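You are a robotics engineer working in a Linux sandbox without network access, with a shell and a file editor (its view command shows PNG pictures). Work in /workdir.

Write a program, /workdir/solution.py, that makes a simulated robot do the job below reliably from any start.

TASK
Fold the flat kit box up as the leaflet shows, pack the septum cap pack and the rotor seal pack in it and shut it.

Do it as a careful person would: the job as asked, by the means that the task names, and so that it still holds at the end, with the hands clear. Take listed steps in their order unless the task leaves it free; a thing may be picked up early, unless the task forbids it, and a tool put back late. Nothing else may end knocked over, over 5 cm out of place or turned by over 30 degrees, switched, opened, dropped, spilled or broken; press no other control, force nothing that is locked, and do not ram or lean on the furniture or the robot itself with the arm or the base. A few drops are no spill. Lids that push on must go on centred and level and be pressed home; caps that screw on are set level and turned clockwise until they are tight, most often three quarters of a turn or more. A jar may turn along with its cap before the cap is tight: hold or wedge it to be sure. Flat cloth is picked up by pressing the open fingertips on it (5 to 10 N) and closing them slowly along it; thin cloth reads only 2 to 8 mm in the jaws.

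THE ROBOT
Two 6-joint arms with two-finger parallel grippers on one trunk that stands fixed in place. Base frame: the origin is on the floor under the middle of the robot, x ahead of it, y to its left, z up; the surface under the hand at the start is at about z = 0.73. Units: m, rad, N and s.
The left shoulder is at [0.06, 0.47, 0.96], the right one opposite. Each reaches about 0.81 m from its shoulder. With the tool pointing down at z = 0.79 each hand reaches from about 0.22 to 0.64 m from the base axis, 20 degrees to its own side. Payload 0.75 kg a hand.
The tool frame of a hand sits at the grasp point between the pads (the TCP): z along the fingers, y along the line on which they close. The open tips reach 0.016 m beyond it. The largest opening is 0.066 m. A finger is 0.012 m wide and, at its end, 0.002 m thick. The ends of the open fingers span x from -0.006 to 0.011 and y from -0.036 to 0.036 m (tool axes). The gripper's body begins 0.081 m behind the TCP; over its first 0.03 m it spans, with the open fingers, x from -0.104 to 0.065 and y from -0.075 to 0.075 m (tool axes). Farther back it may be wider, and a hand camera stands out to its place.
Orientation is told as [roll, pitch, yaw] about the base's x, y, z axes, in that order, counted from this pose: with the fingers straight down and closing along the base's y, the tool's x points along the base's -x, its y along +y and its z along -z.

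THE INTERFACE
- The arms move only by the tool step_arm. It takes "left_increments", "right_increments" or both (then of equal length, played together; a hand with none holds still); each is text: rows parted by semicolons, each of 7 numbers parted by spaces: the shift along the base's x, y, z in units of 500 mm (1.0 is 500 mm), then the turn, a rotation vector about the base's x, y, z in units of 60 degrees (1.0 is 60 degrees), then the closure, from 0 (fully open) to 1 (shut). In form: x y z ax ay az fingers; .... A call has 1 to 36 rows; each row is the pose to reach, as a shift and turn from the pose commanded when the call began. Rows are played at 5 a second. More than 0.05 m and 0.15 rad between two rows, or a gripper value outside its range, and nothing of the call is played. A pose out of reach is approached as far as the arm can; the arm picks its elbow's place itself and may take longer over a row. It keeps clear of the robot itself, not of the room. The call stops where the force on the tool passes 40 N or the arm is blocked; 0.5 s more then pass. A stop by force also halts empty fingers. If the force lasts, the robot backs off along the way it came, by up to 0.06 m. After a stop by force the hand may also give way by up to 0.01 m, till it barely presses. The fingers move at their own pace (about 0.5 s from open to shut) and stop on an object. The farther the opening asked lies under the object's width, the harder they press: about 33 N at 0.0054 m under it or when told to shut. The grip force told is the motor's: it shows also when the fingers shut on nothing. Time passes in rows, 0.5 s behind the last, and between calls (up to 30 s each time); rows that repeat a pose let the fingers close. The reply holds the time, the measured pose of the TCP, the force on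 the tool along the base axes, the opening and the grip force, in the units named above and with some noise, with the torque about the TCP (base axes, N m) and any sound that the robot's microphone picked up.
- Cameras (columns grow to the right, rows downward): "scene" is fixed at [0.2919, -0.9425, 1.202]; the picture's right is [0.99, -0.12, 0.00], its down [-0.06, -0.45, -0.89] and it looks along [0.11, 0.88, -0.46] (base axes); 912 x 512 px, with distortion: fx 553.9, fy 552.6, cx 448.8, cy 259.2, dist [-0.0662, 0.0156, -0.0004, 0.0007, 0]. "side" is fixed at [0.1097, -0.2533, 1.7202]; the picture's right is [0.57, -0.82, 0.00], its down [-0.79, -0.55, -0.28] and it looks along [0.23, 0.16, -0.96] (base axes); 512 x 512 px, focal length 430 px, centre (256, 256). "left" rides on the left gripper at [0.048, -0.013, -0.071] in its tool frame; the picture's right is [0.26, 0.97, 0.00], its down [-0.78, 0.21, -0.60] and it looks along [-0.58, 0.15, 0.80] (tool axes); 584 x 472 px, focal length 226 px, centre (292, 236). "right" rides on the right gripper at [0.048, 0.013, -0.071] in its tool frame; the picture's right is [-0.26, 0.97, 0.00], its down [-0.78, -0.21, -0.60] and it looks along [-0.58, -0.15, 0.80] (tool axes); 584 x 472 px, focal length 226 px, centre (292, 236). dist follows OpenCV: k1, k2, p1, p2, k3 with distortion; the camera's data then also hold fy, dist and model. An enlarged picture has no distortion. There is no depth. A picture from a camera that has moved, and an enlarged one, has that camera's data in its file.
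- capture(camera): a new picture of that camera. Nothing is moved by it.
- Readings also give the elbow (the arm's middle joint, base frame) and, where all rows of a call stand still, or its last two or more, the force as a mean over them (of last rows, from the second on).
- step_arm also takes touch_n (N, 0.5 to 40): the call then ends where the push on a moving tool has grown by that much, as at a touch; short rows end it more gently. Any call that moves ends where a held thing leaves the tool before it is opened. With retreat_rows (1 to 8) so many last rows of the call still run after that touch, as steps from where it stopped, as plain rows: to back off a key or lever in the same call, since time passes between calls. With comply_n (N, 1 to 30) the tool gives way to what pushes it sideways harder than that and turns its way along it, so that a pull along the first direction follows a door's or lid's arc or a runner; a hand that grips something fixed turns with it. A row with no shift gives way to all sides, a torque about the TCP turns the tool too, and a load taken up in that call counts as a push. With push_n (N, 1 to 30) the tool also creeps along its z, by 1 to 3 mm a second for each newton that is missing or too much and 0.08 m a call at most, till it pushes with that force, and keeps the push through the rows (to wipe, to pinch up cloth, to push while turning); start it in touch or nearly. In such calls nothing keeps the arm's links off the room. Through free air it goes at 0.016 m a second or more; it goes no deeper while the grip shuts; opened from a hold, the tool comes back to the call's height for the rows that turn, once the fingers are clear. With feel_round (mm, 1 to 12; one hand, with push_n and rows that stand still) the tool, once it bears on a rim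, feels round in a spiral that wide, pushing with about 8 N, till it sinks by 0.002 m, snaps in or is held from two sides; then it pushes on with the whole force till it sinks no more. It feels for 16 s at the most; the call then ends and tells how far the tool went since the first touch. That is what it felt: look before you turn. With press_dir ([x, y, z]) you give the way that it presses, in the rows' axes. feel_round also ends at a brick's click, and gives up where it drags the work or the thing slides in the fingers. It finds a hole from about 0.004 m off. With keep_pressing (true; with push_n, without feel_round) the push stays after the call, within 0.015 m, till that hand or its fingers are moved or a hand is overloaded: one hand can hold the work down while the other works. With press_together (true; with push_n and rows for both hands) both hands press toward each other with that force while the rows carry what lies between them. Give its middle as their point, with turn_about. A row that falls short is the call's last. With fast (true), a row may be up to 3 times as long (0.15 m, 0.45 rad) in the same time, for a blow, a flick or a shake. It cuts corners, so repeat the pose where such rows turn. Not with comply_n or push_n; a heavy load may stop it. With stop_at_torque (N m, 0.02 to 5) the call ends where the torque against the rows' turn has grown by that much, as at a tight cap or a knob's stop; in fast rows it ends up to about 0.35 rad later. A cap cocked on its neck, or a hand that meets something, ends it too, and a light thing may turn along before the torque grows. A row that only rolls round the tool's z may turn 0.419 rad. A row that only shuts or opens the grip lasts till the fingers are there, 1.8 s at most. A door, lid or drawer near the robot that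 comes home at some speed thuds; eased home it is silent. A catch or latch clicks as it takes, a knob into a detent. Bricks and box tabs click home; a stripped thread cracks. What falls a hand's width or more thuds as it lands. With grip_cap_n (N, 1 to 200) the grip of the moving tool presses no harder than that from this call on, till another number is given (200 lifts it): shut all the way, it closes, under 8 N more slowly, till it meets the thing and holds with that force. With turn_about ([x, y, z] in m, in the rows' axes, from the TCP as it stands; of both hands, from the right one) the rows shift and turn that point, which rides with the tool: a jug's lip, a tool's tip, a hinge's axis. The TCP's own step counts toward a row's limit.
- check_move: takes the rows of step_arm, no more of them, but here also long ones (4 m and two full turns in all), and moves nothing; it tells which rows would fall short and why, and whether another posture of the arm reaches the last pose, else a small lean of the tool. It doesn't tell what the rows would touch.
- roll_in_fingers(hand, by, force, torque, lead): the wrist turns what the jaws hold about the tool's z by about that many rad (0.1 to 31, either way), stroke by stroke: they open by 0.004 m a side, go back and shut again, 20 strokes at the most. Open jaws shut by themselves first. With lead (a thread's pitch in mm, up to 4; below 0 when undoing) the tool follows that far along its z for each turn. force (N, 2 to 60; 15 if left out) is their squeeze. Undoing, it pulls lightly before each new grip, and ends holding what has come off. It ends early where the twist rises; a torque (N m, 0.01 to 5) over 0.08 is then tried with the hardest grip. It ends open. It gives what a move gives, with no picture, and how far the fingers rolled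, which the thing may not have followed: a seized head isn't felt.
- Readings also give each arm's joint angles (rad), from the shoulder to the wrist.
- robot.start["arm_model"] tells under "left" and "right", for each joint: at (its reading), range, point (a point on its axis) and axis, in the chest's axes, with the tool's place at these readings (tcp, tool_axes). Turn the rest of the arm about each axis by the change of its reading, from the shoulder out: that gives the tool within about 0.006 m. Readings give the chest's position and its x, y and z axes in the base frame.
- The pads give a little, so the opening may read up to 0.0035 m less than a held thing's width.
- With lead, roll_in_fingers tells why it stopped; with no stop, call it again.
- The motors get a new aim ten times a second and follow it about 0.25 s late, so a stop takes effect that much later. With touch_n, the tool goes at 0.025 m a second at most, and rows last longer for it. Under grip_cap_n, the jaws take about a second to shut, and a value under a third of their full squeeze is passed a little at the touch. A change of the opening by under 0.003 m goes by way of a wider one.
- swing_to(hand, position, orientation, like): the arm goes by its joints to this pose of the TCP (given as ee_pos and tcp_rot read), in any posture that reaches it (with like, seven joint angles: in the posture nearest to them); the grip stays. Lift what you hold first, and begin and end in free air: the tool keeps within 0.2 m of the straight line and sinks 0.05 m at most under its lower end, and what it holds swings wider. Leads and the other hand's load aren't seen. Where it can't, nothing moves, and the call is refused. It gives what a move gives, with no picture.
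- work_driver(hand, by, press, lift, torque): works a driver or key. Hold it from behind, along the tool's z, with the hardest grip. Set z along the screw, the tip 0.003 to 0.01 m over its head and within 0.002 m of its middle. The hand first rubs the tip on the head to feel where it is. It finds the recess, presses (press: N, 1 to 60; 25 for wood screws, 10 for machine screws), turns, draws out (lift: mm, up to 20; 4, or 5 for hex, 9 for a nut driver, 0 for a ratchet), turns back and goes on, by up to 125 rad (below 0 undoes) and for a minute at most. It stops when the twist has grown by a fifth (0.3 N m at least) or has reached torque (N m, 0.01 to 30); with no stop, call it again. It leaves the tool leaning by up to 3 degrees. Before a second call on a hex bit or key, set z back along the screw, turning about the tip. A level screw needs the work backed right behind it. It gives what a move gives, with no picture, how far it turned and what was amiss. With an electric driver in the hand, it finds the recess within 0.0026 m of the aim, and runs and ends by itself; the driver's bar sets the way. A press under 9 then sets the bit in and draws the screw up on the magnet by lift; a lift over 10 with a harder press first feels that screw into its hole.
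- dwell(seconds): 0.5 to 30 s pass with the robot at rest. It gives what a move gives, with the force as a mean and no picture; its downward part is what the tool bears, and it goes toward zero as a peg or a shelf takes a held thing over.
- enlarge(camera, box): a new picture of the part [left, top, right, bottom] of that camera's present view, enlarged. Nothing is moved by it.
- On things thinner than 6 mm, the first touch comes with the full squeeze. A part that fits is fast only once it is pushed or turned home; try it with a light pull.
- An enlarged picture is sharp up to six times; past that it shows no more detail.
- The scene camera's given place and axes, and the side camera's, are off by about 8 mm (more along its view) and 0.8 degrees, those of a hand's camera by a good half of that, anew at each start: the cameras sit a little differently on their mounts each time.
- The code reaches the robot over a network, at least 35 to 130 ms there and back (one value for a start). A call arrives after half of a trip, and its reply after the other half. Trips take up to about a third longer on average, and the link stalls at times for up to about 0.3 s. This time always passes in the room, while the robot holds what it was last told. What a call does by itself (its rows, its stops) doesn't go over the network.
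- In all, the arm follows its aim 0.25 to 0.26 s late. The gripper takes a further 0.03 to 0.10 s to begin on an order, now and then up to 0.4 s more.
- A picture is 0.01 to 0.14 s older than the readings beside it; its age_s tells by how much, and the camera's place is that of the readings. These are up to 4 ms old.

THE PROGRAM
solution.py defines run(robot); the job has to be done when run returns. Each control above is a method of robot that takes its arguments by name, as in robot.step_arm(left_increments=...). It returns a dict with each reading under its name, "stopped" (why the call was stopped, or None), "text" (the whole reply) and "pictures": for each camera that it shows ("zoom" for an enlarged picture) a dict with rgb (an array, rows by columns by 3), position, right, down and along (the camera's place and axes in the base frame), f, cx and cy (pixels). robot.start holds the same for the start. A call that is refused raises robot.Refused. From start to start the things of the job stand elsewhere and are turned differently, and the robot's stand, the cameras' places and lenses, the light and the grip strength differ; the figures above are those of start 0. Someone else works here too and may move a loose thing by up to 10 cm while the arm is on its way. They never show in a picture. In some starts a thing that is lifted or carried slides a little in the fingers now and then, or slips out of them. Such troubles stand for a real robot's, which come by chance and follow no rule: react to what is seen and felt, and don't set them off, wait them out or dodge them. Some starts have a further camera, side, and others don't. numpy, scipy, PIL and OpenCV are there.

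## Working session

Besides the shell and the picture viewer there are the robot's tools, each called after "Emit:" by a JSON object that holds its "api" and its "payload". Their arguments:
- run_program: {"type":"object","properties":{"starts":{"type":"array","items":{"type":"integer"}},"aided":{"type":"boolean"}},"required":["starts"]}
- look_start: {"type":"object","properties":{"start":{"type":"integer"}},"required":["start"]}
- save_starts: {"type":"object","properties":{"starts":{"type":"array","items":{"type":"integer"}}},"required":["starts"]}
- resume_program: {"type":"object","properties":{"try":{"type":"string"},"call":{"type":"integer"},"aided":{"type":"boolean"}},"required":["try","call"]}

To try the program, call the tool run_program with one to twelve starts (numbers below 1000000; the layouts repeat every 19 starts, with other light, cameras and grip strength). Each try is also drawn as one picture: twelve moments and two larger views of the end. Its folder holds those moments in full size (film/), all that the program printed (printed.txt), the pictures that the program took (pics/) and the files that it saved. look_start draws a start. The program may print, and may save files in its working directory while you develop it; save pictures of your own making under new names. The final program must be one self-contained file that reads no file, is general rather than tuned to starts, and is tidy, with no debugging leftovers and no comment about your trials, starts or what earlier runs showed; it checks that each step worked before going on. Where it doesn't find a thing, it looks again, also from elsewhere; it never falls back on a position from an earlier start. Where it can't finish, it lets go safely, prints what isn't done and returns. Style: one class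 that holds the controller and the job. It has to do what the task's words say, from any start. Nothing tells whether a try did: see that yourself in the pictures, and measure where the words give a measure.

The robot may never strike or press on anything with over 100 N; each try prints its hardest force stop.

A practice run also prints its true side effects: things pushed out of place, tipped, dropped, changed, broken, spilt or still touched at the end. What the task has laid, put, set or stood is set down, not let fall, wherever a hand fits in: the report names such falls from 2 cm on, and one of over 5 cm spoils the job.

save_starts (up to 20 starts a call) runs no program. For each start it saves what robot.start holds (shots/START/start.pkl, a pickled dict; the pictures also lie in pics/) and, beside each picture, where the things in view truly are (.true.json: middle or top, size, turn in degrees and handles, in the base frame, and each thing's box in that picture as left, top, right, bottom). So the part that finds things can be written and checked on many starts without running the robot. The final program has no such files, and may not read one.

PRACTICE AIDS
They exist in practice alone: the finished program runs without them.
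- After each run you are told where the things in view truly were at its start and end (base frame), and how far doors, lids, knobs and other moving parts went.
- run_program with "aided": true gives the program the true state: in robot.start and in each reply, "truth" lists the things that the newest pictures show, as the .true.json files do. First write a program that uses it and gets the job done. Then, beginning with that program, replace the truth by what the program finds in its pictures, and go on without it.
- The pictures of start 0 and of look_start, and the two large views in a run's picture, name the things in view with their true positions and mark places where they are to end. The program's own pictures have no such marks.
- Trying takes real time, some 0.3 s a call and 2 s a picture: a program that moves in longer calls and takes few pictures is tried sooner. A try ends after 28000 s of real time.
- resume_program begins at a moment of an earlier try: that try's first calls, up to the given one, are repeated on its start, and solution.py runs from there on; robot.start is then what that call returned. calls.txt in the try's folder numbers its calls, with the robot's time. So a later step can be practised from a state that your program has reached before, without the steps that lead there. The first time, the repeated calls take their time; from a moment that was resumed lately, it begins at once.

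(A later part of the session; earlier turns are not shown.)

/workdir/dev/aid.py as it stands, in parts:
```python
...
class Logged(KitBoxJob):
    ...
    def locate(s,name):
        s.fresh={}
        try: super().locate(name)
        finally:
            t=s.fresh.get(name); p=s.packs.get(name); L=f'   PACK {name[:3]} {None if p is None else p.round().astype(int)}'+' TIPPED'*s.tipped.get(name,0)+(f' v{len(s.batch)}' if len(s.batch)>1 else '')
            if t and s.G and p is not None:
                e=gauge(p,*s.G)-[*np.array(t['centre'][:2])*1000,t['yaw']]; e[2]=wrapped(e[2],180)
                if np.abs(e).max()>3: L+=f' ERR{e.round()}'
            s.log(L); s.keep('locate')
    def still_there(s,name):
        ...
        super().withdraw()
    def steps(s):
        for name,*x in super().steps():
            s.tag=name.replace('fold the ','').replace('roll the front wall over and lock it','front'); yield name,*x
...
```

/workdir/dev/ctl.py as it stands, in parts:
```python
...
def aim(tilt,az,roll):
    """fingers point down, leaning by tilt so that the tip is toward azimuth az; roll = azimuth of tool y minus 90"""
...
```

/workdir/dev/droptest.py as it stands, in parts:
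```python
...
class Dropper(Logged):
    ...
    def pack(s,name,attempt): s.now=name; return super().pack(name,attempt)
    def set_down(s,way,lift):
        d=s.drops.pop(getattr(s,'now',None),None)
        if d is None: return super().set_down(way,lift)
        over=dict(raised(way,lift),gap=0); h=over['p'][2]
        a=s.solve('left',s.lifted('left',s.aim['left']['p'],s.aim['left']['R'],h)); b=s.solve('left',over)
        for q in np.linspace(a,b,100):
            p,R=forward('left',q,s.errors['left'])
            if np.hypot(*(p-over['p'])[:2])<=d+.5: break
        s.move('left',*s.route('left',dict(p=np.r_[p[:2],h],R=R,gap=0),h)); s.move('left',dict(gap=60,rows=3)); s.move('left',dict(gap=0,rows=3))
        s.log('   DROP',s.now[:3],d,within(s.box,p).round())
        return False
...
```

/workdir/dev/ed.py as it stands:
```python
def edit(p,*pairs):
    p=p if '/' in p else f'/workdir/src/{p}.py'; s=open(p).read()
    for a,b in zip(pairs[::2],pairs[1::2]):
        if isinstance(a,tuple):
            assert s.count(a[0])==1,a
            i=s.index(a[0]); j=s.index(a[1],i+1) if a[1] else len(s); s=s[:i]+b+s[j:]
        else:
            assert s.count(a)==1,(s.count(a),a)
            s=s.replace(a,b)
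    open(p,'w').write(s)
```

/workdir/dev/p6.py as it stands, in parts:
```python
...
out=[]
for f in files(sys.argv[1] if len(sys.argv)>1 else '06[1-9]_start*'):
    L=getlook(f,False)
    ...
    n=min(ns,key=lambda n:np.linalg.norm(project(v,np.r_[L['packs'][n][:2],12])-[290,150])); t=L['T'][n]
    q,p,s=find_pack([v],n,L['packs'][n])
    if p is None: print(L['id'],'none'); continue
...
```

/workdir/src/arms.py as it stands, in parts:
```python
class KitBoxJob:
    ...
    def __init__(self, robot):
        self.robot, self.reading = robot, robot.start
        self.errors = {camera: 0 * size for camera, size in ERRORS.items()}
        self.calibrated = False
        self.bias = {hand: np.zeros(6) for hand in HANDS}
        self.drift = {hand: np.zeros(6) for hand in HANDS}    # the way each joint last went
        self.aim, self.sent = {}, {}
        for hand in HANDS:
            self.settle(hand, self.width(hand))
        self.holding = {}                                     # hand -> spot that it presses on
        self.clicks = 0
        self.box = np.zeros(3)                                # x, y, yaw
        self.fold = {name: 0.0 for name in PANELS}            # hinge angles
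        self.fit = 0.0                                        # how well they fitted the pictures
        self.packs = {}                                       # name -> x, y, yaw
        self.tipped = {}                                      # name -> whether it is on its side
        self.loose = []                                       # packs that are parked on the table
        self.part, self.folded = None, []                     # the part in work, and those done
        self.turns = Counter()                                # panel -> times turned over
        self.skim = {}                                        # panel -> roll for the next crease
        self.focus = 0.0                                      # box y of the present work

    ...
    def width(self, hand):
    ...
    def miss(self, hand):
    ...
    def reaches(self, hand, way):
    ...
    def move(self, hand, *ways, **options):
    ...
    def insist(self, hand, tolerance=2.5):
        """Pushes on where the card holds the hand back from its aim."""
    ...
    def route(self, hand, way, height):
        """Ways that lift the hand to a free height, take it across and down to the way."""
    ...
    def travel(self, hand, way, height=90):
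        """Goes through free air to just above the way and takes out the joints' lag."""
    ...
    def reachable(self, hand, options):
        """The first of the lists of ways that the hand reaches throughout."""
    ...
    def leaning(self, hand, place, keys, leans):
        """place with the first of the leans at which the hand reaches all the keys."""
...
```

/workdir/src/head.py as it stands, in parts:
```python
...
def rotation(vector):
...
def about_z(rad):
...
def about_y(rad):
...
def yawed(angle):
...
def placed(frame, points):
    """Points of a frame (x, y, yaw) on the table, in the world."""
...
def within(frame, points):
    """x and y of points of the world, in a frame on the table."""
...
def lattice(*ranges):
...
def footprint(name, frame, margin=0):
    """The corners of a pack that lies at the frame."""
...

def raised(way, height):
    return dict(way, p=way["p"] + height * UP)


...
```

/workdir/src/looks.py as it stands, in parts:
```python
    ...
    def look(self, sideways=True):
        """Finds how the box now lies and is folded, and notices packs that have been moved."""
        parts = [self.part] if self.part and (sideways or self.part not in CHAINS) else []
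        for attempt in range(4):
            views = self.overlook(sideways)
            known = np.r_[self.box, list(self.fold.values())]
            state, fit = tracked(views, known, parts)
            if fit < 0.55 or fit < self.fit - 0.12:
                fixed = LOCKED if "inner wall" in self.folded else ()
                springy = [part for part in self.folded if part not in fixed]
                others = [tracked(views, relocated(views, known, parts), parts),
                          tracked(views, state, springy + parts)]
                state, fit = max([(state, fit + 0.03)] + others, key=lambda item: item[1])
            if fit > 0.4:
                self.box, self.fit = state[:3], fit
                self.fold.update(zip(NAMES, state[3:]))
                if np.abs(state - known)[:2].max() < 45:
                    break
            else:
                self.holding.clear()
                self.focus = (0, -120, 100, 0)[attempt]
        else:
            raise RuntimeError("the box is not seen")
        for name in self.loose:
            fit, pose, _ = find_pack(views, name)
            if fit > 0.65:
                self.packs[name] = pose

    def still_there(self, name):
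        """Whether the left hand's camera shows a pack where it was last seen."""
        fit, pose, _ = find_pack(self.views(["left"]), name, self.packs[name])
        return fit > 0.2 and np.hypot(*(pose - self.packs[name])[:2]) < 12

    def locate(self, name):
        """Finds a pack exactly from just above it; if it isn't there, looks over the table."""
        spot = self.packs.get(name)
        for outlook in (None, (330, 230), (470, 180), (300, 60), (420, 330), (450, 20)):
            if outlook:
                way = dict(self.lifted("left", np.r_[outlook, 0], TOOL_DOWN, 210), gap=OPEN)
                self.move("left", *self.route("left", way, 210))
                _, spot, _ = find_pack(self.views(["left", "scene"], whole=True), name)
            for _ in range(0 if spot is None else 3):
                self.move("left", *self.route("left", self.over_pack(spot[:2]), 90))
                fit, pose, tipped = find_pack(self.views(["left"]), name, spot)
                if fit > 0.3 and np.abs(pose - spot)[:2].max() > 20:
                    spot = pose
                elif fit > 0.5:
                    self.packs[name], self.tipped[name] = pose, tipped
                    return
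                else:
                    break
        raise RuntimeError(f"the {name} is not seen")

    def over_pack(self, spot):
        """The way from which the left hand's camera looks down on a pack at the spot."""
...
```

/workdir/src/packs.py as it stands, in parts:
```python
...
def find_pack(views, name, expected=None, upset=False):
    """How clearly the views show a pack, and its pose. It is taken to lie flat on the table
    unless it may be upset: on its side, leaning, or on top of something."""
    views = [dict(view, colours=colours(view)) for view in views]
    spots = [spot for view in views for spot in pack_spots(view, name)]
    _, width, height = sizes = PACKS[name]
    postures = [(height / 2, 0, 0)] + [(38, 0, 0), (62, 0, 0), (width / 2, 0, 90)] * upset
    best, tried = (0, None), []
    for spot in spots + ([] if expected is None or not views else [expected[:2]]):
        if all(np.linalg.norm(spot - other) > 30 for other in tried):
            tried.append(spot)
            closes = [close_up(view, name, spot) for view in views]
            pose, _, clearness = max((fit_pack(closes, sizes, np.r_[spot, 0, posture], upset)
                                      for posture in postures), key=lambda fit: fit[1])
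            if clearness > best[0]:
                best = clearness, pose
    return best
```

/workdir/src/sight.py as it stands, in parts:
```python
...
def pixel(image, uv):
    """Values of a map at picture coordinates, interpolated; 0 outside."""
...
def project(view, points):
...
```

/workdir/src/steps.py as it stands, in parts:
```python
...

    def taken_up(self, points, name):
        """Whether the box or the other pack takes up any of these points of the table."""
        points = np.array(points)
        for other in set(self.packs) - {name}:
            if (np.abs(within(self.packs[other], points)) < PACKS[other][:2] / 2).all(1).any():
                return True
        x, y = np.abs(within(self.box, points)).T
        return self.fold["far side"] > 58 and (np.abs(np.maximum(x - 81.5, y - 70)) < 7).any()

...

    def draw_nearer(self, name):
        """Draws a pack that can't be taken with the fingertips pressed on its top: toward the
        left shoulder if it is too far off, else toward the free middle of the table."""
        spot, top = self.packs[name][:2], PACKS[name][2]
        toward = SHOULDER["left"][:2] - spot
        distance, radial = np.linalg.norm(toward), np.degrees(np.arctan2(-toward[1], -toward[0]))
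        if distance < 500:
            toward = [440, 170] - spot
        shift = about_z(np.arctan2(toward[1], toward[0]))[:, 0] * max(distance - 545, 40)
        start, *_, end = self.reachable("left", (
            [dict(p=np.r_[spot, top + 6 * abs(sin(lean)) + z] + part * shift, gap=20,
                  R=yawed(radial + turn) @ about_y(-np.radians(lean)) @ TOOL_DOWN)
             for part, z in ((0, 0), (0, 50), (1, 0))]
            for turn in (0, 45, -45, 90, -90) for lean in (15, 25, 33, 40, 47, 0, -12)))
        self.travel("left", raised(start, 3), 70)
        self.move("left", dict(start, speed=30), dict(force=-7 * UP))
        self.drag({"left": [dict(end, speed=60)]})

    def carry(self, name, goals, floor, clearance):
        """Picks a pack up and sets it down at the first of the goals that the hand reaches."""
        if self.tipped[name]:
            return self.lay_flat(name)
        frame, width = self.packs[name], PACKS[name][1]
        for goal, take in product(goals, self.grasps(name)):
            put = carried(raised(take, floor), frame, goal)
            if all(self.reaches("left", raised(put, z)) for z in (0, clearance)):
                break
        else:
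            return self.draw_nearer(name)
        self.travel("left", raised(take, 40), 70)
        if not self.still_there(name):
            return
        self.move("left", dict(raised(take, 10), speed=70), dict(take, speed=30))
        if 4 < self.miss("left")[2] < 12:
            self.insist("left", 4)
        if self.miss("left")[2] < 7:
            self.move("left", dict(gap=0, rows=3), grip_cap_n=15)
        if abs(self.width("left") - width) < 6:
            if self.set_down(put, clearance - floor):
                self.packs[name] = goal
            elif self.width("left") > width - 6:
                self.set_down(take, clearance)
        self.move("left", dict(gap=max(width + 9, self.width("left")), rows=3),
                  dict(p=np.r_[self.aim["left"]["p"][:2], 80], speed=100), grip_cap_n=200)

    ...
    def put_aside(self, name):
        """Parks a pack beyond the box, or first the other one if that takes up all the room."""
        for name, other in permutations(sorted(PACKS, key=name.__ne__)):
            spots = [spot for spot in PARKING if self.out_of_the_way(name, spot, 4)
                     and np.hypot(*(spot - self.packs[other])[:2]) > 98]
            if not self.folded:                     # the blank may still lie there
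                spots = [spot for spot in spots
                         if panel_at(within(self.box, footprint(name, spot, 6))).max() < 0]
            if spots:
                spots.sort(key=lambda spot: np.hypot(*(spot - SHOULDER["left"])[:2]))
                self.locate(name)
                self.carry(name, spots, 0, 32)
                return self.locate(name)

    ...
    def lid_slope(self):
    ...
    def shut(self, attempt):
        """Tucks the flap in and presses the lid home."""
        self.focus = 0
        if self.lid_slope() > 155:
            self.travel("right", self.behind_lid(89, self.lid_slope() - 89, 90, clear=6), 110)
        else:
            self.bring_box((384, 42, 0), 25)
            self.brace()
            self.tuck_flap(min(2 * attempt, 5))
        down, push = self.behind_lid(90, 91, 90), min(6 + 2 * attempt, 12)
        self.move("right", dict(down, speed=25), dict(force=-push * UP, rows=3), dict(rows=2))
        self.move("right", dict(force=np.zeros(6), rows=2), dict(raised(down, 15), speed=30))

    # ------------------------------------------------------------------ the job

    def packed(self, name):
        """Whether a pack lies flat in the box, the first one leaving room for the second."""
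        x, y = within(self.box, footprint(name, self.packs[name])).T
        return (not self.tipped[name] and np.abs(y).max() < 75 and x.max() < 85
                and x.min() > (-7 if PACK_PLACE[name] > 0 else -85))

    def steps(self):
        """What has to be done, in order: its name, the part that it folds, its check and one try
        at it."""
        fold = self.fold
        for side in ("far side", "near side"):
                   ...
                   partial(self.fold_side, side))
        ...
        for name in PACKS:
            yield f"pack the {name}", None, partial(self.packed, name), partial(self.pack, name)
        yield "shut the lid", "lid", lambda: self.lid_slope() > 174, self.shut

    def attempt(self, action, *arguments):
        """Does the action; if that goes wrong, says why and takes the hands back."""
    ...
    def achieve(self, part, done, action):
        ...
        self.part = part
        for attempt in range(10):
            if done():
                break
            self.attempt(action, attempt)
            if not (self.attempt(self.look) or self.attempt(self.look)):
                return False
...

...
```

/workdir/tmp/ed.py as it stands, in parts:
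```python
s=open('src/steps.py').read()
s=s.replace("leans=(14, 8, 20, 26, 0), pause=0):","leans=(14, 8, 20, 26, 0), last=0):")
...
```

View /workdir/tmp/a.png

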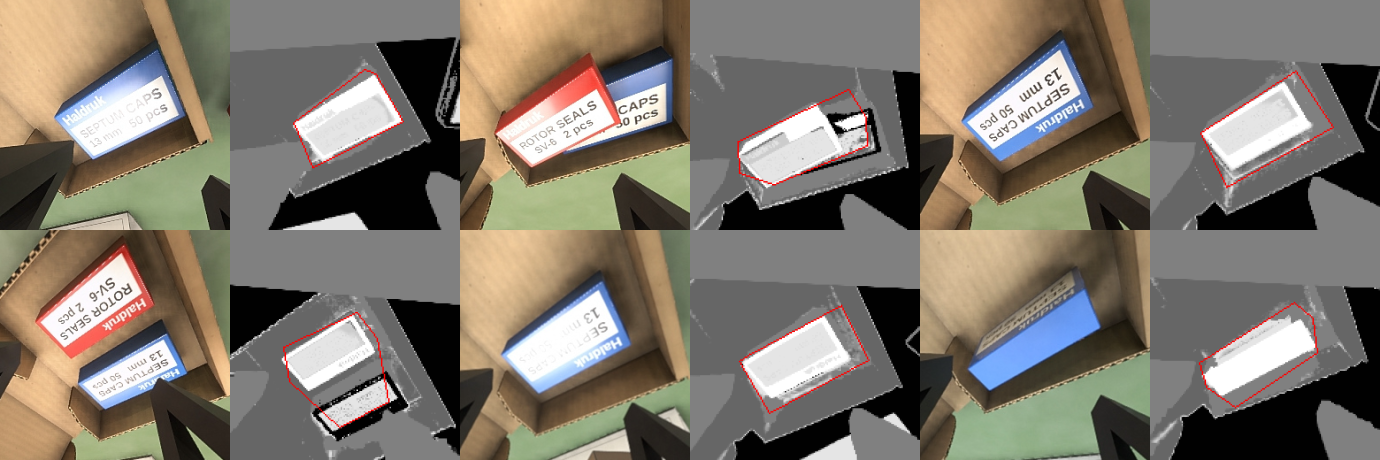

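```bash
cd /workdir/dev; python - <<'E'
from ed import edit
edit('packs',('def close_up','def fit_pack'),'''def framed(mask):
    """The mask with the hull of each of its pieces filled in."""
    filled = np.zeros_like(mask)
    for rim in cv2.findContours(np.uint8(mask > 0.5), cv2.RETR_EXTERNAL, cv2.CHAIN_APPROX_NONE)[0]:
        cv2.fillConvexPoly(filled, cv2.convexHull(rim), 1)
    return filled


def close_up(view, name, spot):
    """A small view straight at the spot, with a map of how far each pixel speaks for the pack:
    its colour does, and so does its label: what that colour frames, or a small bright patch that
    is neither table nor card."""
    ahead = np.r_[spot, 12] - view["place"]
    distance = np.linalg.norm(ahead)
    right = np.cross(view["axes"][:, 1], ahead)
    axes = np.column_stack([right, np.cross(ahead, right), ahead])
    close = dict(view, f=0.7 * distance, centre=(80, 80), axes=axes / np.linalg.norm(axes, axis=0))
    rays = np.c_[lattice(*[np.arange(-79.5, 80)] * 2)[:, ::-1], np.full(160 ** 2, close["f"])]
    uv = project(view, view["place"] + rays @ close["axes"].T).reshape(160, 160, 2)
    table, card, known = cv2.split(pixel(view["kinds"], uv))
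    own, other = (pixel(np.float32(view["colours"][pack]), uv) for pack in both_packs(name))
    rest = (known - table - card) * (1 - own) * (pixel(view["tone"], uv)[..., 0] > -0.1)
    _, patches, stats, _ = cv2.connectedComponentsWithStats(np.uint8(rest > 0.5), connectivity=4)
    label = rest * (stats[patches, cv2.CC_STAT_AREA] < 3000)
    outside = np.where(framed(other), -1, 0.8 * label - table - 0.5 * card)
    inside = 0.8 * known - 1.8 * np.maximum(table, other)
    return dict(close, gain=own + (1 - own) * np.where(framed(own), inside, outside))


''')
edit('head','def pack_axes(pose):','''def both_packs(first):
    return sorted(PACKS, key=first.__ne__)


def pack_axes(pose):''')
E
sed -i 's/q,p,s=find_pack/s=0; q,p=find_pack/; s/06\[1-9\]_start/06[1-5]_start/' p6.py
(OMP_NUM_THREADS=1 python p6.py > ../tmp/p6_after.txt 2>&1 &); OMP_NUM_THREADS=1 python p7.py | grep -v "z1[12] "; sleep 45; awk '$3<0.64 || NF>9' ../tmp/p6_after.txt; wc -l ../tmp/p6_after.txt; tail -1 ../tmp/p6_after.txt
```

```text
122:439 sep 2 z39 tilt36 flat0.69 free0.86 [-0. -1.  0.] [40. 36.  1.] 0.8s
122:445 sep 1 z39 tilt36 flat0.72 free0.86 [-0. -0.  0.] [ 38. -35.  -2.] 0.4s
122:449 sep 1 z39 tilt36 flat0.72 free0.88 [-1. -1.  2.] [ 39. -37.  -3.] 0.4s
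122:455 sep 1 z39 tilt36 flat0.71 free0.87 [-0. -0.  0.] [ 39. -36.  -3.] 0.5s
122:459 sep 1 z15 tilt0 flat0.79 free0.78 [-1. -2.  3.] [16.  4.  5.] 0.5s
123:530 rot 2 z38 tilt0 flat0.62 free0.79 [1. 0. 0.] [38.  1. -7.] 0.9s
124:483 sep 2 z63 tilt2 flat0.43 free0.83 [-0. -0. -1.] [63.  0.  2.] 0.8s
124:536 sep 2 z63 tilt2 flat0.43 free0.86 [ 1. -1. -1.] [63.  0. -1.] 1.5s
125:468 rot 2 z35 tilt37 flat0.72 free0.81 [-0.  2.  0.] [ 37. -37.  -1.] 0.8s
126:438 sep 1 z15 tilt0 flat0.82 free0.79 [ 2. -1. -2.] [14. -4. -5.] 0.4s
126:456 rot 2 z38 tilt41 flat0.56 free0.85 [ 1. -0.  0.] [ 37. -34. -28.] 0.9s
126:462 rot 1 z38 tilt41 flat0.56 free0.82 [ 1. -0.  2.] [ 39. -36. -27.] 0.4s
126:471 rot 1 z14 tilt0 flat0.80 free0.84 [ 2. -2.  1.] [11.  3. 10.] 0.5s
127:489 sep 1 z15 tilt0 flat0.81 free0.79 [ 4. -0. -1.] [14. -4. -6.] 0.4s
128:507 sep 2 z27 tilt90 flat0.42 free0.71 [-0.  2. -0.] [27.  1. 90.] 0.8s
128:513 sep 1 z27 tilt90 flat0.45 free0.93 [7. 1. 1.] [ 28.   3. -68.] 0.4s
128:519 sep 2 z27 tilt90 flat0.45 free0.83 [ 4. -0. -5.] [26. -6. 98.] 0.8s
128:525 sep 1 z27 tilt90 flat0.44 free0.84 [ 3.  1. -0.] [ 29.   1. 101.] 0.4s
128:531 sep 2 z27 tilt90 flat0.53 free0.82 [ 4.  0. -3.] [ 28.  -5. 100.] 0.8s
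128:537 sep 1 z27 tilt90 flat0.53 free0.84 [ 3.  1. -0.] [ 32.   0. 101.] 0.4s
131:544 sep 2 z38 tilt31 flat0.79 free0.85 [-1.  2.  2.] [40. 21. 27.] 0.8s
061_start39:99 rot 0.6 [-0.6  1.  -1.3] 0
063_start39:74 rot 0.55 [-0.3  0.8  0.6] 0
15 ../tmp/p6_after.txt
234 [0.82, 0.89, 0.73, 0.45] [0.81, 1.32, 0.89, 0.54]
```

```bash
cd /workdir/dev; python - <<'E'
from ed import edit
edit('head',('def pack_axes(pose):','def raised('),'''def pack_axes(pose):
    yaw, _, pitch, roll = np.radians(pose[2:])
    return about_z(yaw) @ about_y(pitch) @ rotation([roll, 0, 0])


def lying(name, frame, floor=0):
    """The pose of a pack that lies flat at the frame."""
    return np.r_[frame[:3], floor + PACKS[name][2] / 2, 0, 0]


def lies_flat(pose):
    return pose[3] < 21 and np.abs(pose[4:]).max() < 17


def grip(pose, along, up, gap, lean, half_turn):
    """The way that takes a pack across its width, at a point counted from its middle."""
    axes = pack_axes(pose)
    hand = about_y(-np.radians(pose[4])) @ yawed(half_turn) @ about_y(-np.radians(lean))
    return dict(p=pose[[0, 1, 3]] + axes @ [along, 0, up], R=axes @ hand @ TOOL_DOWN, gap=gap)


''')
edit('packs','''            if clearness > best[0]:
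                best = clearness, pose
''','''            pose[5] = (pose[5] + 90) % 180 - 90
            if clearness > best[0]:
                best = clearness, lying(name, pose) if lies_flat(pose) else pose
''')
edit('arms','''        self.packs = {}                                       # name -> x, y, yaw
        self.tipped = {}                                      # name -> whether it is on its side
''','''        self.packs = {}                                       # name -> pose
        self.upset = set()                                    # packs that may have fallen
''','''        self.turns = Counter() ''','''        self.tries = 0                                        # at the present step
        self.pressed_home = False                             # the lid, as far as the hand felt
        self.turns = Counter() ''')
edit('looks','fit, pose, _ = find_pack(views, name)','fit, pose = find_pack(views, name)',
'fit, pose, _ = find_pack(self.views(["left"]), name, self.packs[name])','fit, pose = find_pack(self.views(["left"]), name, self.packs[name])',
'_, spot, _ = find_pack(','_, spot = find_pack(',
('                self.move("left", *self.route("left", self.over_pack(spot[:2]), 90))',None),'''                fit, pose = self.see_pack(name, spot)
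                if fit > 0.3 and np.abs(pose - spot)[:2].max() > 20:
                    spot = pose
                elif fit > 0.5:
                    self.packs[name] = pose
                    return
                elif fit > 0.3 and name not in self.upset:
                    self.upset.add(name)
                else:
                    break
        raise RuntimeError(f"the {name} is not seen")

    def see_pack(self, name, spot):
        """How clearly the left hand's camera shows a pack from above the spot, and its pose.
        One that may be upset is viewed from two places."""
        away, views = spot[:2] - SHOULDER["left"][:2], []
        frame = [*spot[:2], np.degrees(np.arctan2(away[1], away[0])) + 90]
        for aside in (-25, 45) if name in self.upset else (0,):
            way = self.reachable("left", (
                [self.pad("left", aside, back, 100, gap=OPEN, lean=lean, frame=frame)]
                for back in (15, 45, -15, 75) for lean in (15, 25, 5, 35, 45)))[0]
            self.move("left", *self.route("left", way, 90))
            views += self.views(["left"])
        return find_pack(views, name, spot, name in self.upset)
''')
edit('steps',('    def taken_up','    def draw_nearer'),'''    def in_box(self, name):
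        return bool(self.folded) and (np.abs(within(self.box, self.packs[name])) < [82, 70]).all()

    def room_for(self, way, name):
        """Whether the open fingers keep clear of the other pack and of the box's walls."""
        x, side, z = lattice((-7, 7), (0, 1), range(0, 48, 6)).T
        other = both_packs(name)[1]
        for sign in (1, -1):
            y = sign * (way["gap"] / 2 + side * (4 + 0.38 * z))
            finger = way["p"] + np.c_[x, y, -z] @ way["R"].T
            on_other = np.abs(within(self.packs[other], finger)) < PACKS[other][:2] / 2
            beyond = (np.abs(within(self.box, finger)) - [81.5, 68.5]).max(1)[finger[:, 2] < 49]
            if (on_other.all(1) & (finger[:, 2] < 27)).any() or (
                    self.folded and (beyond < 3).any() and (beyond > -3).any()):
                return False
        return True

    def grasps(self, name):
        """Grips on a pack that the left hand reaches and has room for."""
        for options in product((-6, 4), (OPEN, PACKS[name][1] + 10), (0, 20, -20), (15, 22, 5),
                               (0, 180)):
            way = grip(self.packs[name], *options)
            if self.room_for(way, name) and all(self.reaches("left", raised(way, z))
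                                                for z in (0, 70)):
                yield options

    def lay_flat(self, name):
        """Tips a pack over that stands on its side, with the fingertips pressed on its top."""
        pose, inside = self.packs[name], self.in_box(name)
        top = PACKS[name][1] + CARD * inside
        room = placed(self.box, [min(PACK_PLACE[name], 0), 0, 0])
        sign = np.sign(within(pose, room)[1]) * (1 if inside else -1)
        at = self.leaning("left", partial(self.pad, "left", 0, azimuth=90, frame=pose),
                          product((0, 34 * sign), (top, 90)), (10, 20, 30, 0))
        self.travel("left", at(4 * sign, top + 3))
        self.move("left", at(4 * sign, top, speed=30), at(4 * sign, top, push=7),
                  at(34 * sign, top - 6, speed=30), at(34 * sign, 90))

    def ease_off_wall(self, name):
        """Frees a pack that lies too close to a wall to be taken. One fingertip presses on its
        top and draws it away as the jaws open; the other one keeps the wall from following."""
        def at(distance, z, clear, **more):
            return self.pad("left", wall - distance, 0, z, 0, distance - clear, -1, 15, frame=frame,
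                            **more)

        pose, walls = self.packs[name], []
        for azimuth, wall, wanted in ((0, 80, 28), (180, 80, 28), (90, 63.5, 18)):
            ahead = [*self.box[:2], self.box[2] + azimuth]
            room = wall - within(ahead, footprint(name, pose))[:, 0].max()
            walls.append((wanted - room, wall - within(ahead, pose)[0], [*pose[:2], ahead[2]]))
        lack, wall, frame = max(walls)
        start, top = np.clip(wall - 12, 12, 40), CARD + PACKS[name][2]
        if lack > 4 and lies_flat(pose):
            end = min(start + lack, OPEN)
            at = self.leaning("left", at, product((start, end), (top, 90), [7]), (10, 20, 30, 0))
            self.travel("left", at(start, top + 3, 7))
            self.move("left", at(start, top, 7, speed=30), at(start, top, 7, push=6),
                      *[at(distance, top, 4, push=6) for distance in np.linspace(start, end, 4)],
                      dict(rows=3), at(end, top + 4, 4, rows=2), at(end, 90, 4))

''',
('    def carry(','    def set_down'),'''    def carry(self, name, frames, floor, clearance):
        """Picks a pack up and sets it down at the first of the frames that the hand reaches."""
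        pose, (length, width, _) = self.packs[name], PACKS[name]
        if abs(pose[5]) > 50:
            return self.lay_flat(name)
        clearance += length / 2 * abs(sin(pose[4]))
        for frame, options in product(frames, self.grasps(name)):
            take, put = grip(pose, *options), grip(lying(name, frame, floor), *options)
            if all(self.reaches("left", raised(put, z)) for z in (0, clearance)):
                break
        else:
            return self.ease_off_wall(name) if self.in_box(name) else self.draw_nearer(name)
        self.travel("left", raised(take, 40 + 20 * self.in_box(name)), 70)
        if name not in self.upset and not self.still_there(name):
            return
        self.upset.add(name)
        self.move("left", dict(raised(take, 10), speed=70), dict(take, speed=30))
        if 4 < self.miss("left")[2] < 12:
            self.insist("left", 4)
        if self.miss("left")[2] < 7:
            self.move("left", dict(gap=0, rows=3), grip_cap_n=15)
        if abs(self.width("left") - width) < 6:
            if self.set_down(put, max(clearance - floor, take["p"][2] + 10 - put["p"][2])):
                self.packs[name] = lying(name, frame)
                self.upset.remove(name)
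            elif self.width("left") > width - 6:
                self.set_down(take, clearance)
        p = self.aim["left"]["p"]
        self.move("left", dict(gap=max(width + 9, self.width("left")), rows=3),
                  dict(p=np.r_[p[:2], max(p[2] + 30, 80)], speed=100), grip_cap_n=200)

''',
'permutations(sorted(PACKS, key=name.__ne__))','permutations(both_packs(name))',
'np.hypot(*(spot - self.packs[other])[:2]) > 98','np.hypot(*spot[:2] - self.packs[other][:2]) > 98',
'''        self.move("right", dict(force=np.zeros(6), rows=2), dict(raised(down, 15), speed=30))
''','''        self.pressed_home = self.miss("right")[2] < 5
        self.move("right", dict(force=np.zeros(6), rows=2), dict(raised(down, 15), speed=30))
''',
('    def packed','    def steps'),'''    def packed(self, name):
        """Whether a pack lies flat in the box, clear of where the wings and the flap go in, the
        first one leaving room for the second. One that fell in is to be set down anew if it can."""
        x, y = within(self.box, footprint(name, self.packs[name])).T
        return (lies_flat(self.packs[name]) and y.min() > -72 and y.max() < 58
                and x.min() > (-7 if PACK_PLACE[name] > 0 else -72) and x.max() < 72
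                and (name not in self.upset or self.tries > 4))

''',
'''        yield "shut the lid", "lid", lambda: self.lid_slope() > 174, self.shut
''','''        yield "shut the lid", "lid", lambda: self.lid_slope() > 174 and self.pressed_home, self.shut
''',
'''        for attempt in range(10):
            if done():
                break
            self.attempt(action, attempt)
''','''        for self.tries in range(10):
            if done():
                break
            self.attempt(action, self.tries)
''')
edit('head','def grip(pose, along, up, gap, lean, half_turn):','def grip(pose, up, gap, along, lean, half_turn):')
edit('/workdir/dev/aid.py',"+' TIPPED'*s.tipped.get(name,0)","+' UPSET'*(name in s.upset)","{None if p is None else p.round().astype(int)}","{None if p is None else p[:3 if lies_flat(p) else 6].round().astype(int)}")
E
cd ..; cat src/{head,sight,packs,arms,looks,steps}.py > tmp/s.py; python dev/lint.py tmp/s.py | grep -v "unused local"; grep -n "pack" dev/sim.py | cut -c1-260
```

```text
unused set()
missing attrs set() unused {'do', '__init__'} clash set()
long lines [] 1846
10:def build(pose,ang0={},packs=None,mu=.35):
27:    for i,(sz,p) in enumerate(zip(((.045,.024,.012),(.039,.021,.011)),packs or((.56,.2,0),(.56,.12,0)))):
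28:        W+=f'<body name="pack{i}" pos="{p[0]} {p[1]} {.73+sz[2]}" euler="0 0 {p[2]}"><freejoint/><geom name="pack{i}" type="box" size="{S(sz)}" mass=".04" friction=".5"/></body>'
44:    def __init__(s,pose=(.36,-.02,0),rest={},packs=None,mu=float(os.environ.get('MU',.7)),err=None,cams=None):
46:        s.m=build(pose,packs=packs,mu=mu); s.d=mujoco.MjData(s.m); m,d=s.m,s.d; s.N=[n for n in PAN if n!='base']; s.ia=np.array([m.joint(n).qposadr[0] for n in s.N])
85:        for i,n in enumerate(('septum cap pack','rotor seal pack')): Q=d.body(f'pack{i}').xmat; T.append(dict(name=n,centre=list(d.body(f'pack{i}').xpos),yaw=np.degrees(np.arctan2(Q[3],Q[0]))))
117:        col=np.array([(35,35,38) if '_' in n or n=='platform' else (120,148,108) if n=="table" else (50,90,190) if n=='pack0' else (190,45,40) if n=='pack1' else (215,180,130) for n in names]+[(170,170,175)],float); im=col[g]
127:        col=np.array([(110,110,190) if n.startswith('left') else (190,120,110) if n.startswith('right') else (90,140,90) if n=='table' else (220,220,220) if 'pack' in n else (90,200,250) if 'ear' in n else (140,200,215) if 'wing' in n or n in('flap','top')
```

```bash
cd /workdir; ls; cat solution.py; wc -l src/*.py; cat src/head.py
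```

```text
dev
old
pics
runs
shots
solution.py
src
start0
tmp
import sys,os
sys.path.insert(0,'/workdir/dev')
from droptest import *
def run(robot):
    Dropper(robot,int(os.getcwd().split('start')[-1])).do()
  256 src/arms.py
  232 src/head.py
  175 src/looks.py
   97 src/packs.py
  483 src/sight.py
  602 src/steps.py
 1845 total
"""Folds the flat kit box, packs it and shuts it.

Lengths are in mm, angles in degrees (joints in rad), forces in N. The world frame is the
robot's base frame with z counted from the table. The box frame lies in the middle of the box's
floor, with x toward the far side wall and y toward the front wall. A "way" is a dict with any
of: p (middle of the fingertips), R (tool axes), gap (opening), force (wrench that the hand is
to exert), speed (mm/s) and rows (least duration).
"""
from collections import Counter
from contextlib import suppress
from functools import partial
from itertools import permutations, product

import cv2
import numpy as np
from scipy import ndimage
from scipy.optimize import least_squares
from scipy.spatial.transform import Rotation

HANDS = ("left", "right")
OTHER = {"left": "right", "right": "left"}
TABLE = np.array([0.0, 0.0, 730.0])
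UP = np.array([0.0, 0.0, 1.0])

# The arms.
SIDE = {"left": 1, "right": -1}
SHOULDER = {hand: np.array([60.0, 470.0 * SIDE[hand], 230.0]) for hand in HANDS}
UPPER_ARM, FOREARM, ELBOW_OFFSET = np.hypot(300, 60), 300.0, np.arctan2(60, 300)
TIP = np.array([2.5, 0.0, 16.0])                    # fingertips from the TCP
WRIST_TO_TIP = TIP + [0, 0, 199.7]
TOOL_DOWN = np.diag([-1.0, 1.0, -1.0])
LOWEST = np.array([-3.0, -1.76, 0.4, -3.0, 0.25, -3.0])
HIGHEST = np.array([3.0, 1.17, 3.05, 3.0, 2.15, 3.0])
STIFFNESS = np.array([43, 265, 227, 78, 37, 10.4]) * 1000.0     # N mm / rad
DEAD_BAND = np.array([2, 11, 10, 4, 6, 4]) / 1000.0             # rad lost to friction
OPEN, GAP_STEP = 66.0, 3.25                         # smaller steps would open the jaws first
HAND_HULL = np.array([(x, side * y, -z) for side in (1, -1) for x, y, z in (
    (25, 75, 88), (-25, 75, 88), (25, 75, 125), (-25, 75, 125), (65, 28, 85), (-110, 23, 113))])
REST = {hand: np.array([330.0, 300.0 * SIDE[hand], 220.0]) for hand in HANDS}
PLATFORM_X, PLATFORM_Z = 196.0, 120.0               # the robot's own stand, with a margin
# Likely size of an arm's errors: joint zeros, camera shift and turn, shoulder shift and tilt.
ARM_ERRORS = np.r_[0.03, 0.012, 0.012, [0.05] * 3, [4.0] * 3, [0.008] * 3, [5.0] * 3, [0.008] * 2]

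# The blank: for each panel its parent, a point of its hinge, its outward way and its outline.
CARD = 3.0


def mirrored(half):
    return half + [(-x, y) for x, y in half[::-1]]


PANELS = {
    "floor": (None, (0, 0), (0, 0), mirrored([(81.5, -71.7), (81.5, 71.6)])),
    "front wall": ("floor", (0, 71.6), (0, 1), mirrored([(81.5, 71.6), (83, 78), (83, 119.8)])),
    "wall top": ("front wall", (0, 119.8), (0, 1), mirrored([(78.5, 119.8), (78.5, 126.3)])),
    "inner wall": ("wall top", (0, 126.3), (0, 1), mirrored(
        [(78.5, 126.3), (76, 173), (63, 173), (60.5, 176), (29, 176), (27, 173)])),
    "back wall": ("floor", (0, -71.7), (0, -1), mirrored([(81, -119.5), (81, -71.7)])),
    "lid": ("back wall", (0, -119.5), (0, -1), mirrored([(77, -252.4), (77, -119.5)])),
    "flap": ("lid", (0, -252.4), (0, -1), mirrored([(60, -291), (71.5, -252.4)])),
}
for end, sign in (("far", 1), ("near", -1)):
    for part, parent, hinge, outward, outline in (
        ("side", "floor", (81.5, -32), (1, 0),
         [(81.5, -68.2), (129.3, -68.2), (129.3, 68.2), (81.5, 68.2)]),
        ("front ear", f"{end} side", (106, 68.2), (0, 1),
         [(84.5, 68.2), (127.5, 68.2), (127.5, 108.5), (118, 128), (84.5, 128)]),
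        ("back ear", f"{end} side", (106, -68.2), (0, -1),
         [(84.5, -123), (117.5, -123), (127.5, -103), (127.5, -68.2), (84.5, -68.2)]),
        ("wing", "lid", (76.7, -200), (1, 0),
         [(76.7, -245), (116, -230), (116, -169), (108, -153), (100, -141.5), (91, -132),
          (83, -126.5), (76.7, -126)]),
    ):
        PANELS[f"{end} {part}"] = (parent, (sign * hinge[0], hinge[1]),
                                   (sign * outward[0], outward[1]),
                                   [(sign * x, y) for x, y in outline][::sign])
FRONT = ("front wall", "wall top", "inner wall")
# From hinge to free edge, for the panels that have to be raised off the table.
WIDTH = {"far side": 47.8, "near side": 47.8, "far wing": 39.3, "near wing": 39.3,
         "flap": 38.6, "inner wall": 46.7}

# The packs: length, width and height, and their places in the box. A pack's pose holds the x, y
# and yaw of its frame on the table, then the height of its middle, its pitch and its roll.
PACKS = {"septum cap pack": np.array([90, 48, 24]), "rotor seal pack": np.array([78, 42, 22])}
BLOCK = np.array(list(product((-0.5, 0.5), repeat=3)))
PACK_PLACE = {"septum cap pack": 30.0, "rotor seal pack": -32.0}
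PARKING = np.array(list(product((470.0, 480, 490, 575, 585, 595), range(110, 190, 10),
                                (0, -35, 90, 180, 145, -90))))     # frames for a pack that waits


def sin(angle):
    return np.sin(np.radians(angle))


def cos(angle):
    return np.cos(np.radians(angle))


def rotation(vector):
    return cv2.Rodrigues(np.array(vector, float))[0]


def rotation_vector(matrix):
    return Rotation.from_matrix(matrix).as_rotvec()


def about_z(rad):
    c, s = np.cos(rad), np.sin(rad)
    return np.array([[c, -s, 0], [s, c, 0], [0, 0, 1]])


def about_y(rad):
    c, s = np.cos(rad), np.sin(rad)
    return np.array([[c, 0, s], [0, 1, 0], [-s, 0, c]])


def yawed(angle):
    return about_z(np.radians(angle))


def placed(frame, points):
    """Points of a frame (x, y, yaw) on the table, in the world."""
    return np.asarray(points, float) @ yawed(frame[2]).T + [frame[0], frame[1], 0]


def within(frame, points):
    """x and y of points of the world, in a frame on the table."""
    return (np.asarray(points)[..., :2] - frame[:2]) @ yawed(frame[2])[:2, :2]


def lattice(*ranges):
    return np.stack(np.meshgrid(*ranges, indexing="ij"), -1).reshape(-1, len(ranges))


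def footprint(name, frame, margin=0):
    """The corners of a pack that lies at the frame."""
    return placed(frame, lattice((-1, 1), (-1, 1), [0]) * (PACKS[name] / 2 + margin))


def both_packs(first):
    return sorted(PACKS, key=first.__ne__)


def pack_axes(pose):
    yaw, _, pitch, roll = np.radians(pose[2:])
    return about_z(yaw) @ about_y(pitch) @ rotation([roll, 0, 0])


def lying(name, frame, floor=0):
    """The pose of a pack that lies flat at the frame."""
    return np.r_[frame[:3], floor + PACKS[name][2] / 2, 0, 0]


def lies_flat(pose):
    return pose[3] < 21 and np.abs(pose[4:]).max() < 17


def grip(pose, up, gap, along, lean, half_turn):
    """The way that takes a pack across its width, at a point counted from its middle."""
    axes = pack_axes(pose)
    hand = about_y(-np.radians(pose[4])) @ yawed(half_turn) @ about_y(-np.radians(lean))
    return dict(p=pose[[0, 1, 3]] + axes @ [along, 0, up], R=axes @ hand @ TOOL_DOWN, gap=gap)


def raised(way, height):
    return dict(way, p=way["p"] + height * UP)


def carried(way, frame, goal):
    """The way as it is once the frame has gone to the goal and taken it along."""
    turn = yawed(goal[2] - frame[2])
    return dict(way, p=turn @ (way["p"] - [*frame[:2], 0]) + [*goal[:2], 0], R=turn @ way["R"])


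def between(keys, step):
    """Tuples of values from key to key, at most a step apart."""
    keys = np.array(keys, float)
    values = [keys[0]]
    for a, b in zip(keys, keys[1:]):
        values += list(np.linspace(a, b, int(np.ceil(np.abs(b - a).max() / step)) + 1)[1:])
    return values


def as_text(rows):
    return ";".join(" ".join(f"{value:.5f}" for value in row) for row in rows)


def free_edge(width, angle):
    """Lower corner of a raised panel's free edge: distance beyond the hinge, and height."""
    return np.array([width * cos(angle) + CARD / 2 * sin(angle),
                     width * sin(angle) + CARD / 2 * (1 - cos(angle))])


def forward(hand, q, errors=np.zeros(17)):
    """Fingertip place and tool axes at these joint readings."""
    q, turn = q + errors[:6], -SIDE[hand]
    waist = about_z(turn * q[0])
    forearm = waist @ about_y(q[1] + q[2])
    R = forearm @ about_z(turn * q[3]) @ about_y(q[4]) @ about_z(turn * q[5])
    p = (waist @ about_y(q[1] + ELBOW_OFFSET)[:, 2] * UPPER_ARM + forearm[:, 2] * FOREARM
         + R @ WRIST_TO_TIP)
    tilt = rotation([*errors[15:17], 0])
    return SHOULDER[hand] + errors[12:15] + tilt @ p, tilt @ R


def inverse(hand, p, R, errors):
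    """Joint readings for this fingertip place and these tool axes; None if out of reach."""
    tilt, turn = rotation([*errors[15:17], 0]), -SIDE[hand]
    R = tilt.T @ R
    wrist = tilt.T @ (p - errors[12:15] - SHOULDER[hand]) - R @ WRIST_TO_TIP
    c = (wrist @ wrist - UPPER_ARM ** 2 - FOREARM ** 2) / (2 * UPPER_ARM * FOREARM)
    if abs(c) > 1:
        return None
    bend, waist = np.arccos(c), np.arctan2(wrist[1], wrist[0])
    upper = (np.arctan2(np.hypot(*wrist[:2]), wrist[2])
             - np.arctan2(FOREARM * np.sin(bend), UPPER_ARM + FOREARM * c))
    M = (about_z(waist) @ about_y(upper + bend)).T @ R
    return np.array([turn * waist, upper - ELBOW_OFFSET, bend + ELBOW_OFFSET,
                     turn * np.arctan2(M[1, 2], M[0, 2]), np.arccos(np.clip(M[2, 2], -1, 1)),
                     turn * np.arctan2(M[2, 1], -M[2, 0])]) - errors[:6]


def jacobian(hand, q):
    p, R = forward(hand, q)
    moved = [forward(hand, q + step) for step in np.eye(6) * 1e-5]
    return np.array([np.r_[a - p, rotation_vector(b @ R.T)] for a, b in moved]).T / 1e-5


def sag(q):
    """How far gravity pulls the joints off their aim."""
    upper, fore = np.sin(q[1] + ELBOW_OFFSET), np.sin(q[1] + q[2])
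    return np.array([0, 0.018 * upper + 0.009 * fore, 0.003 * fore, 0, 0, 0])
```

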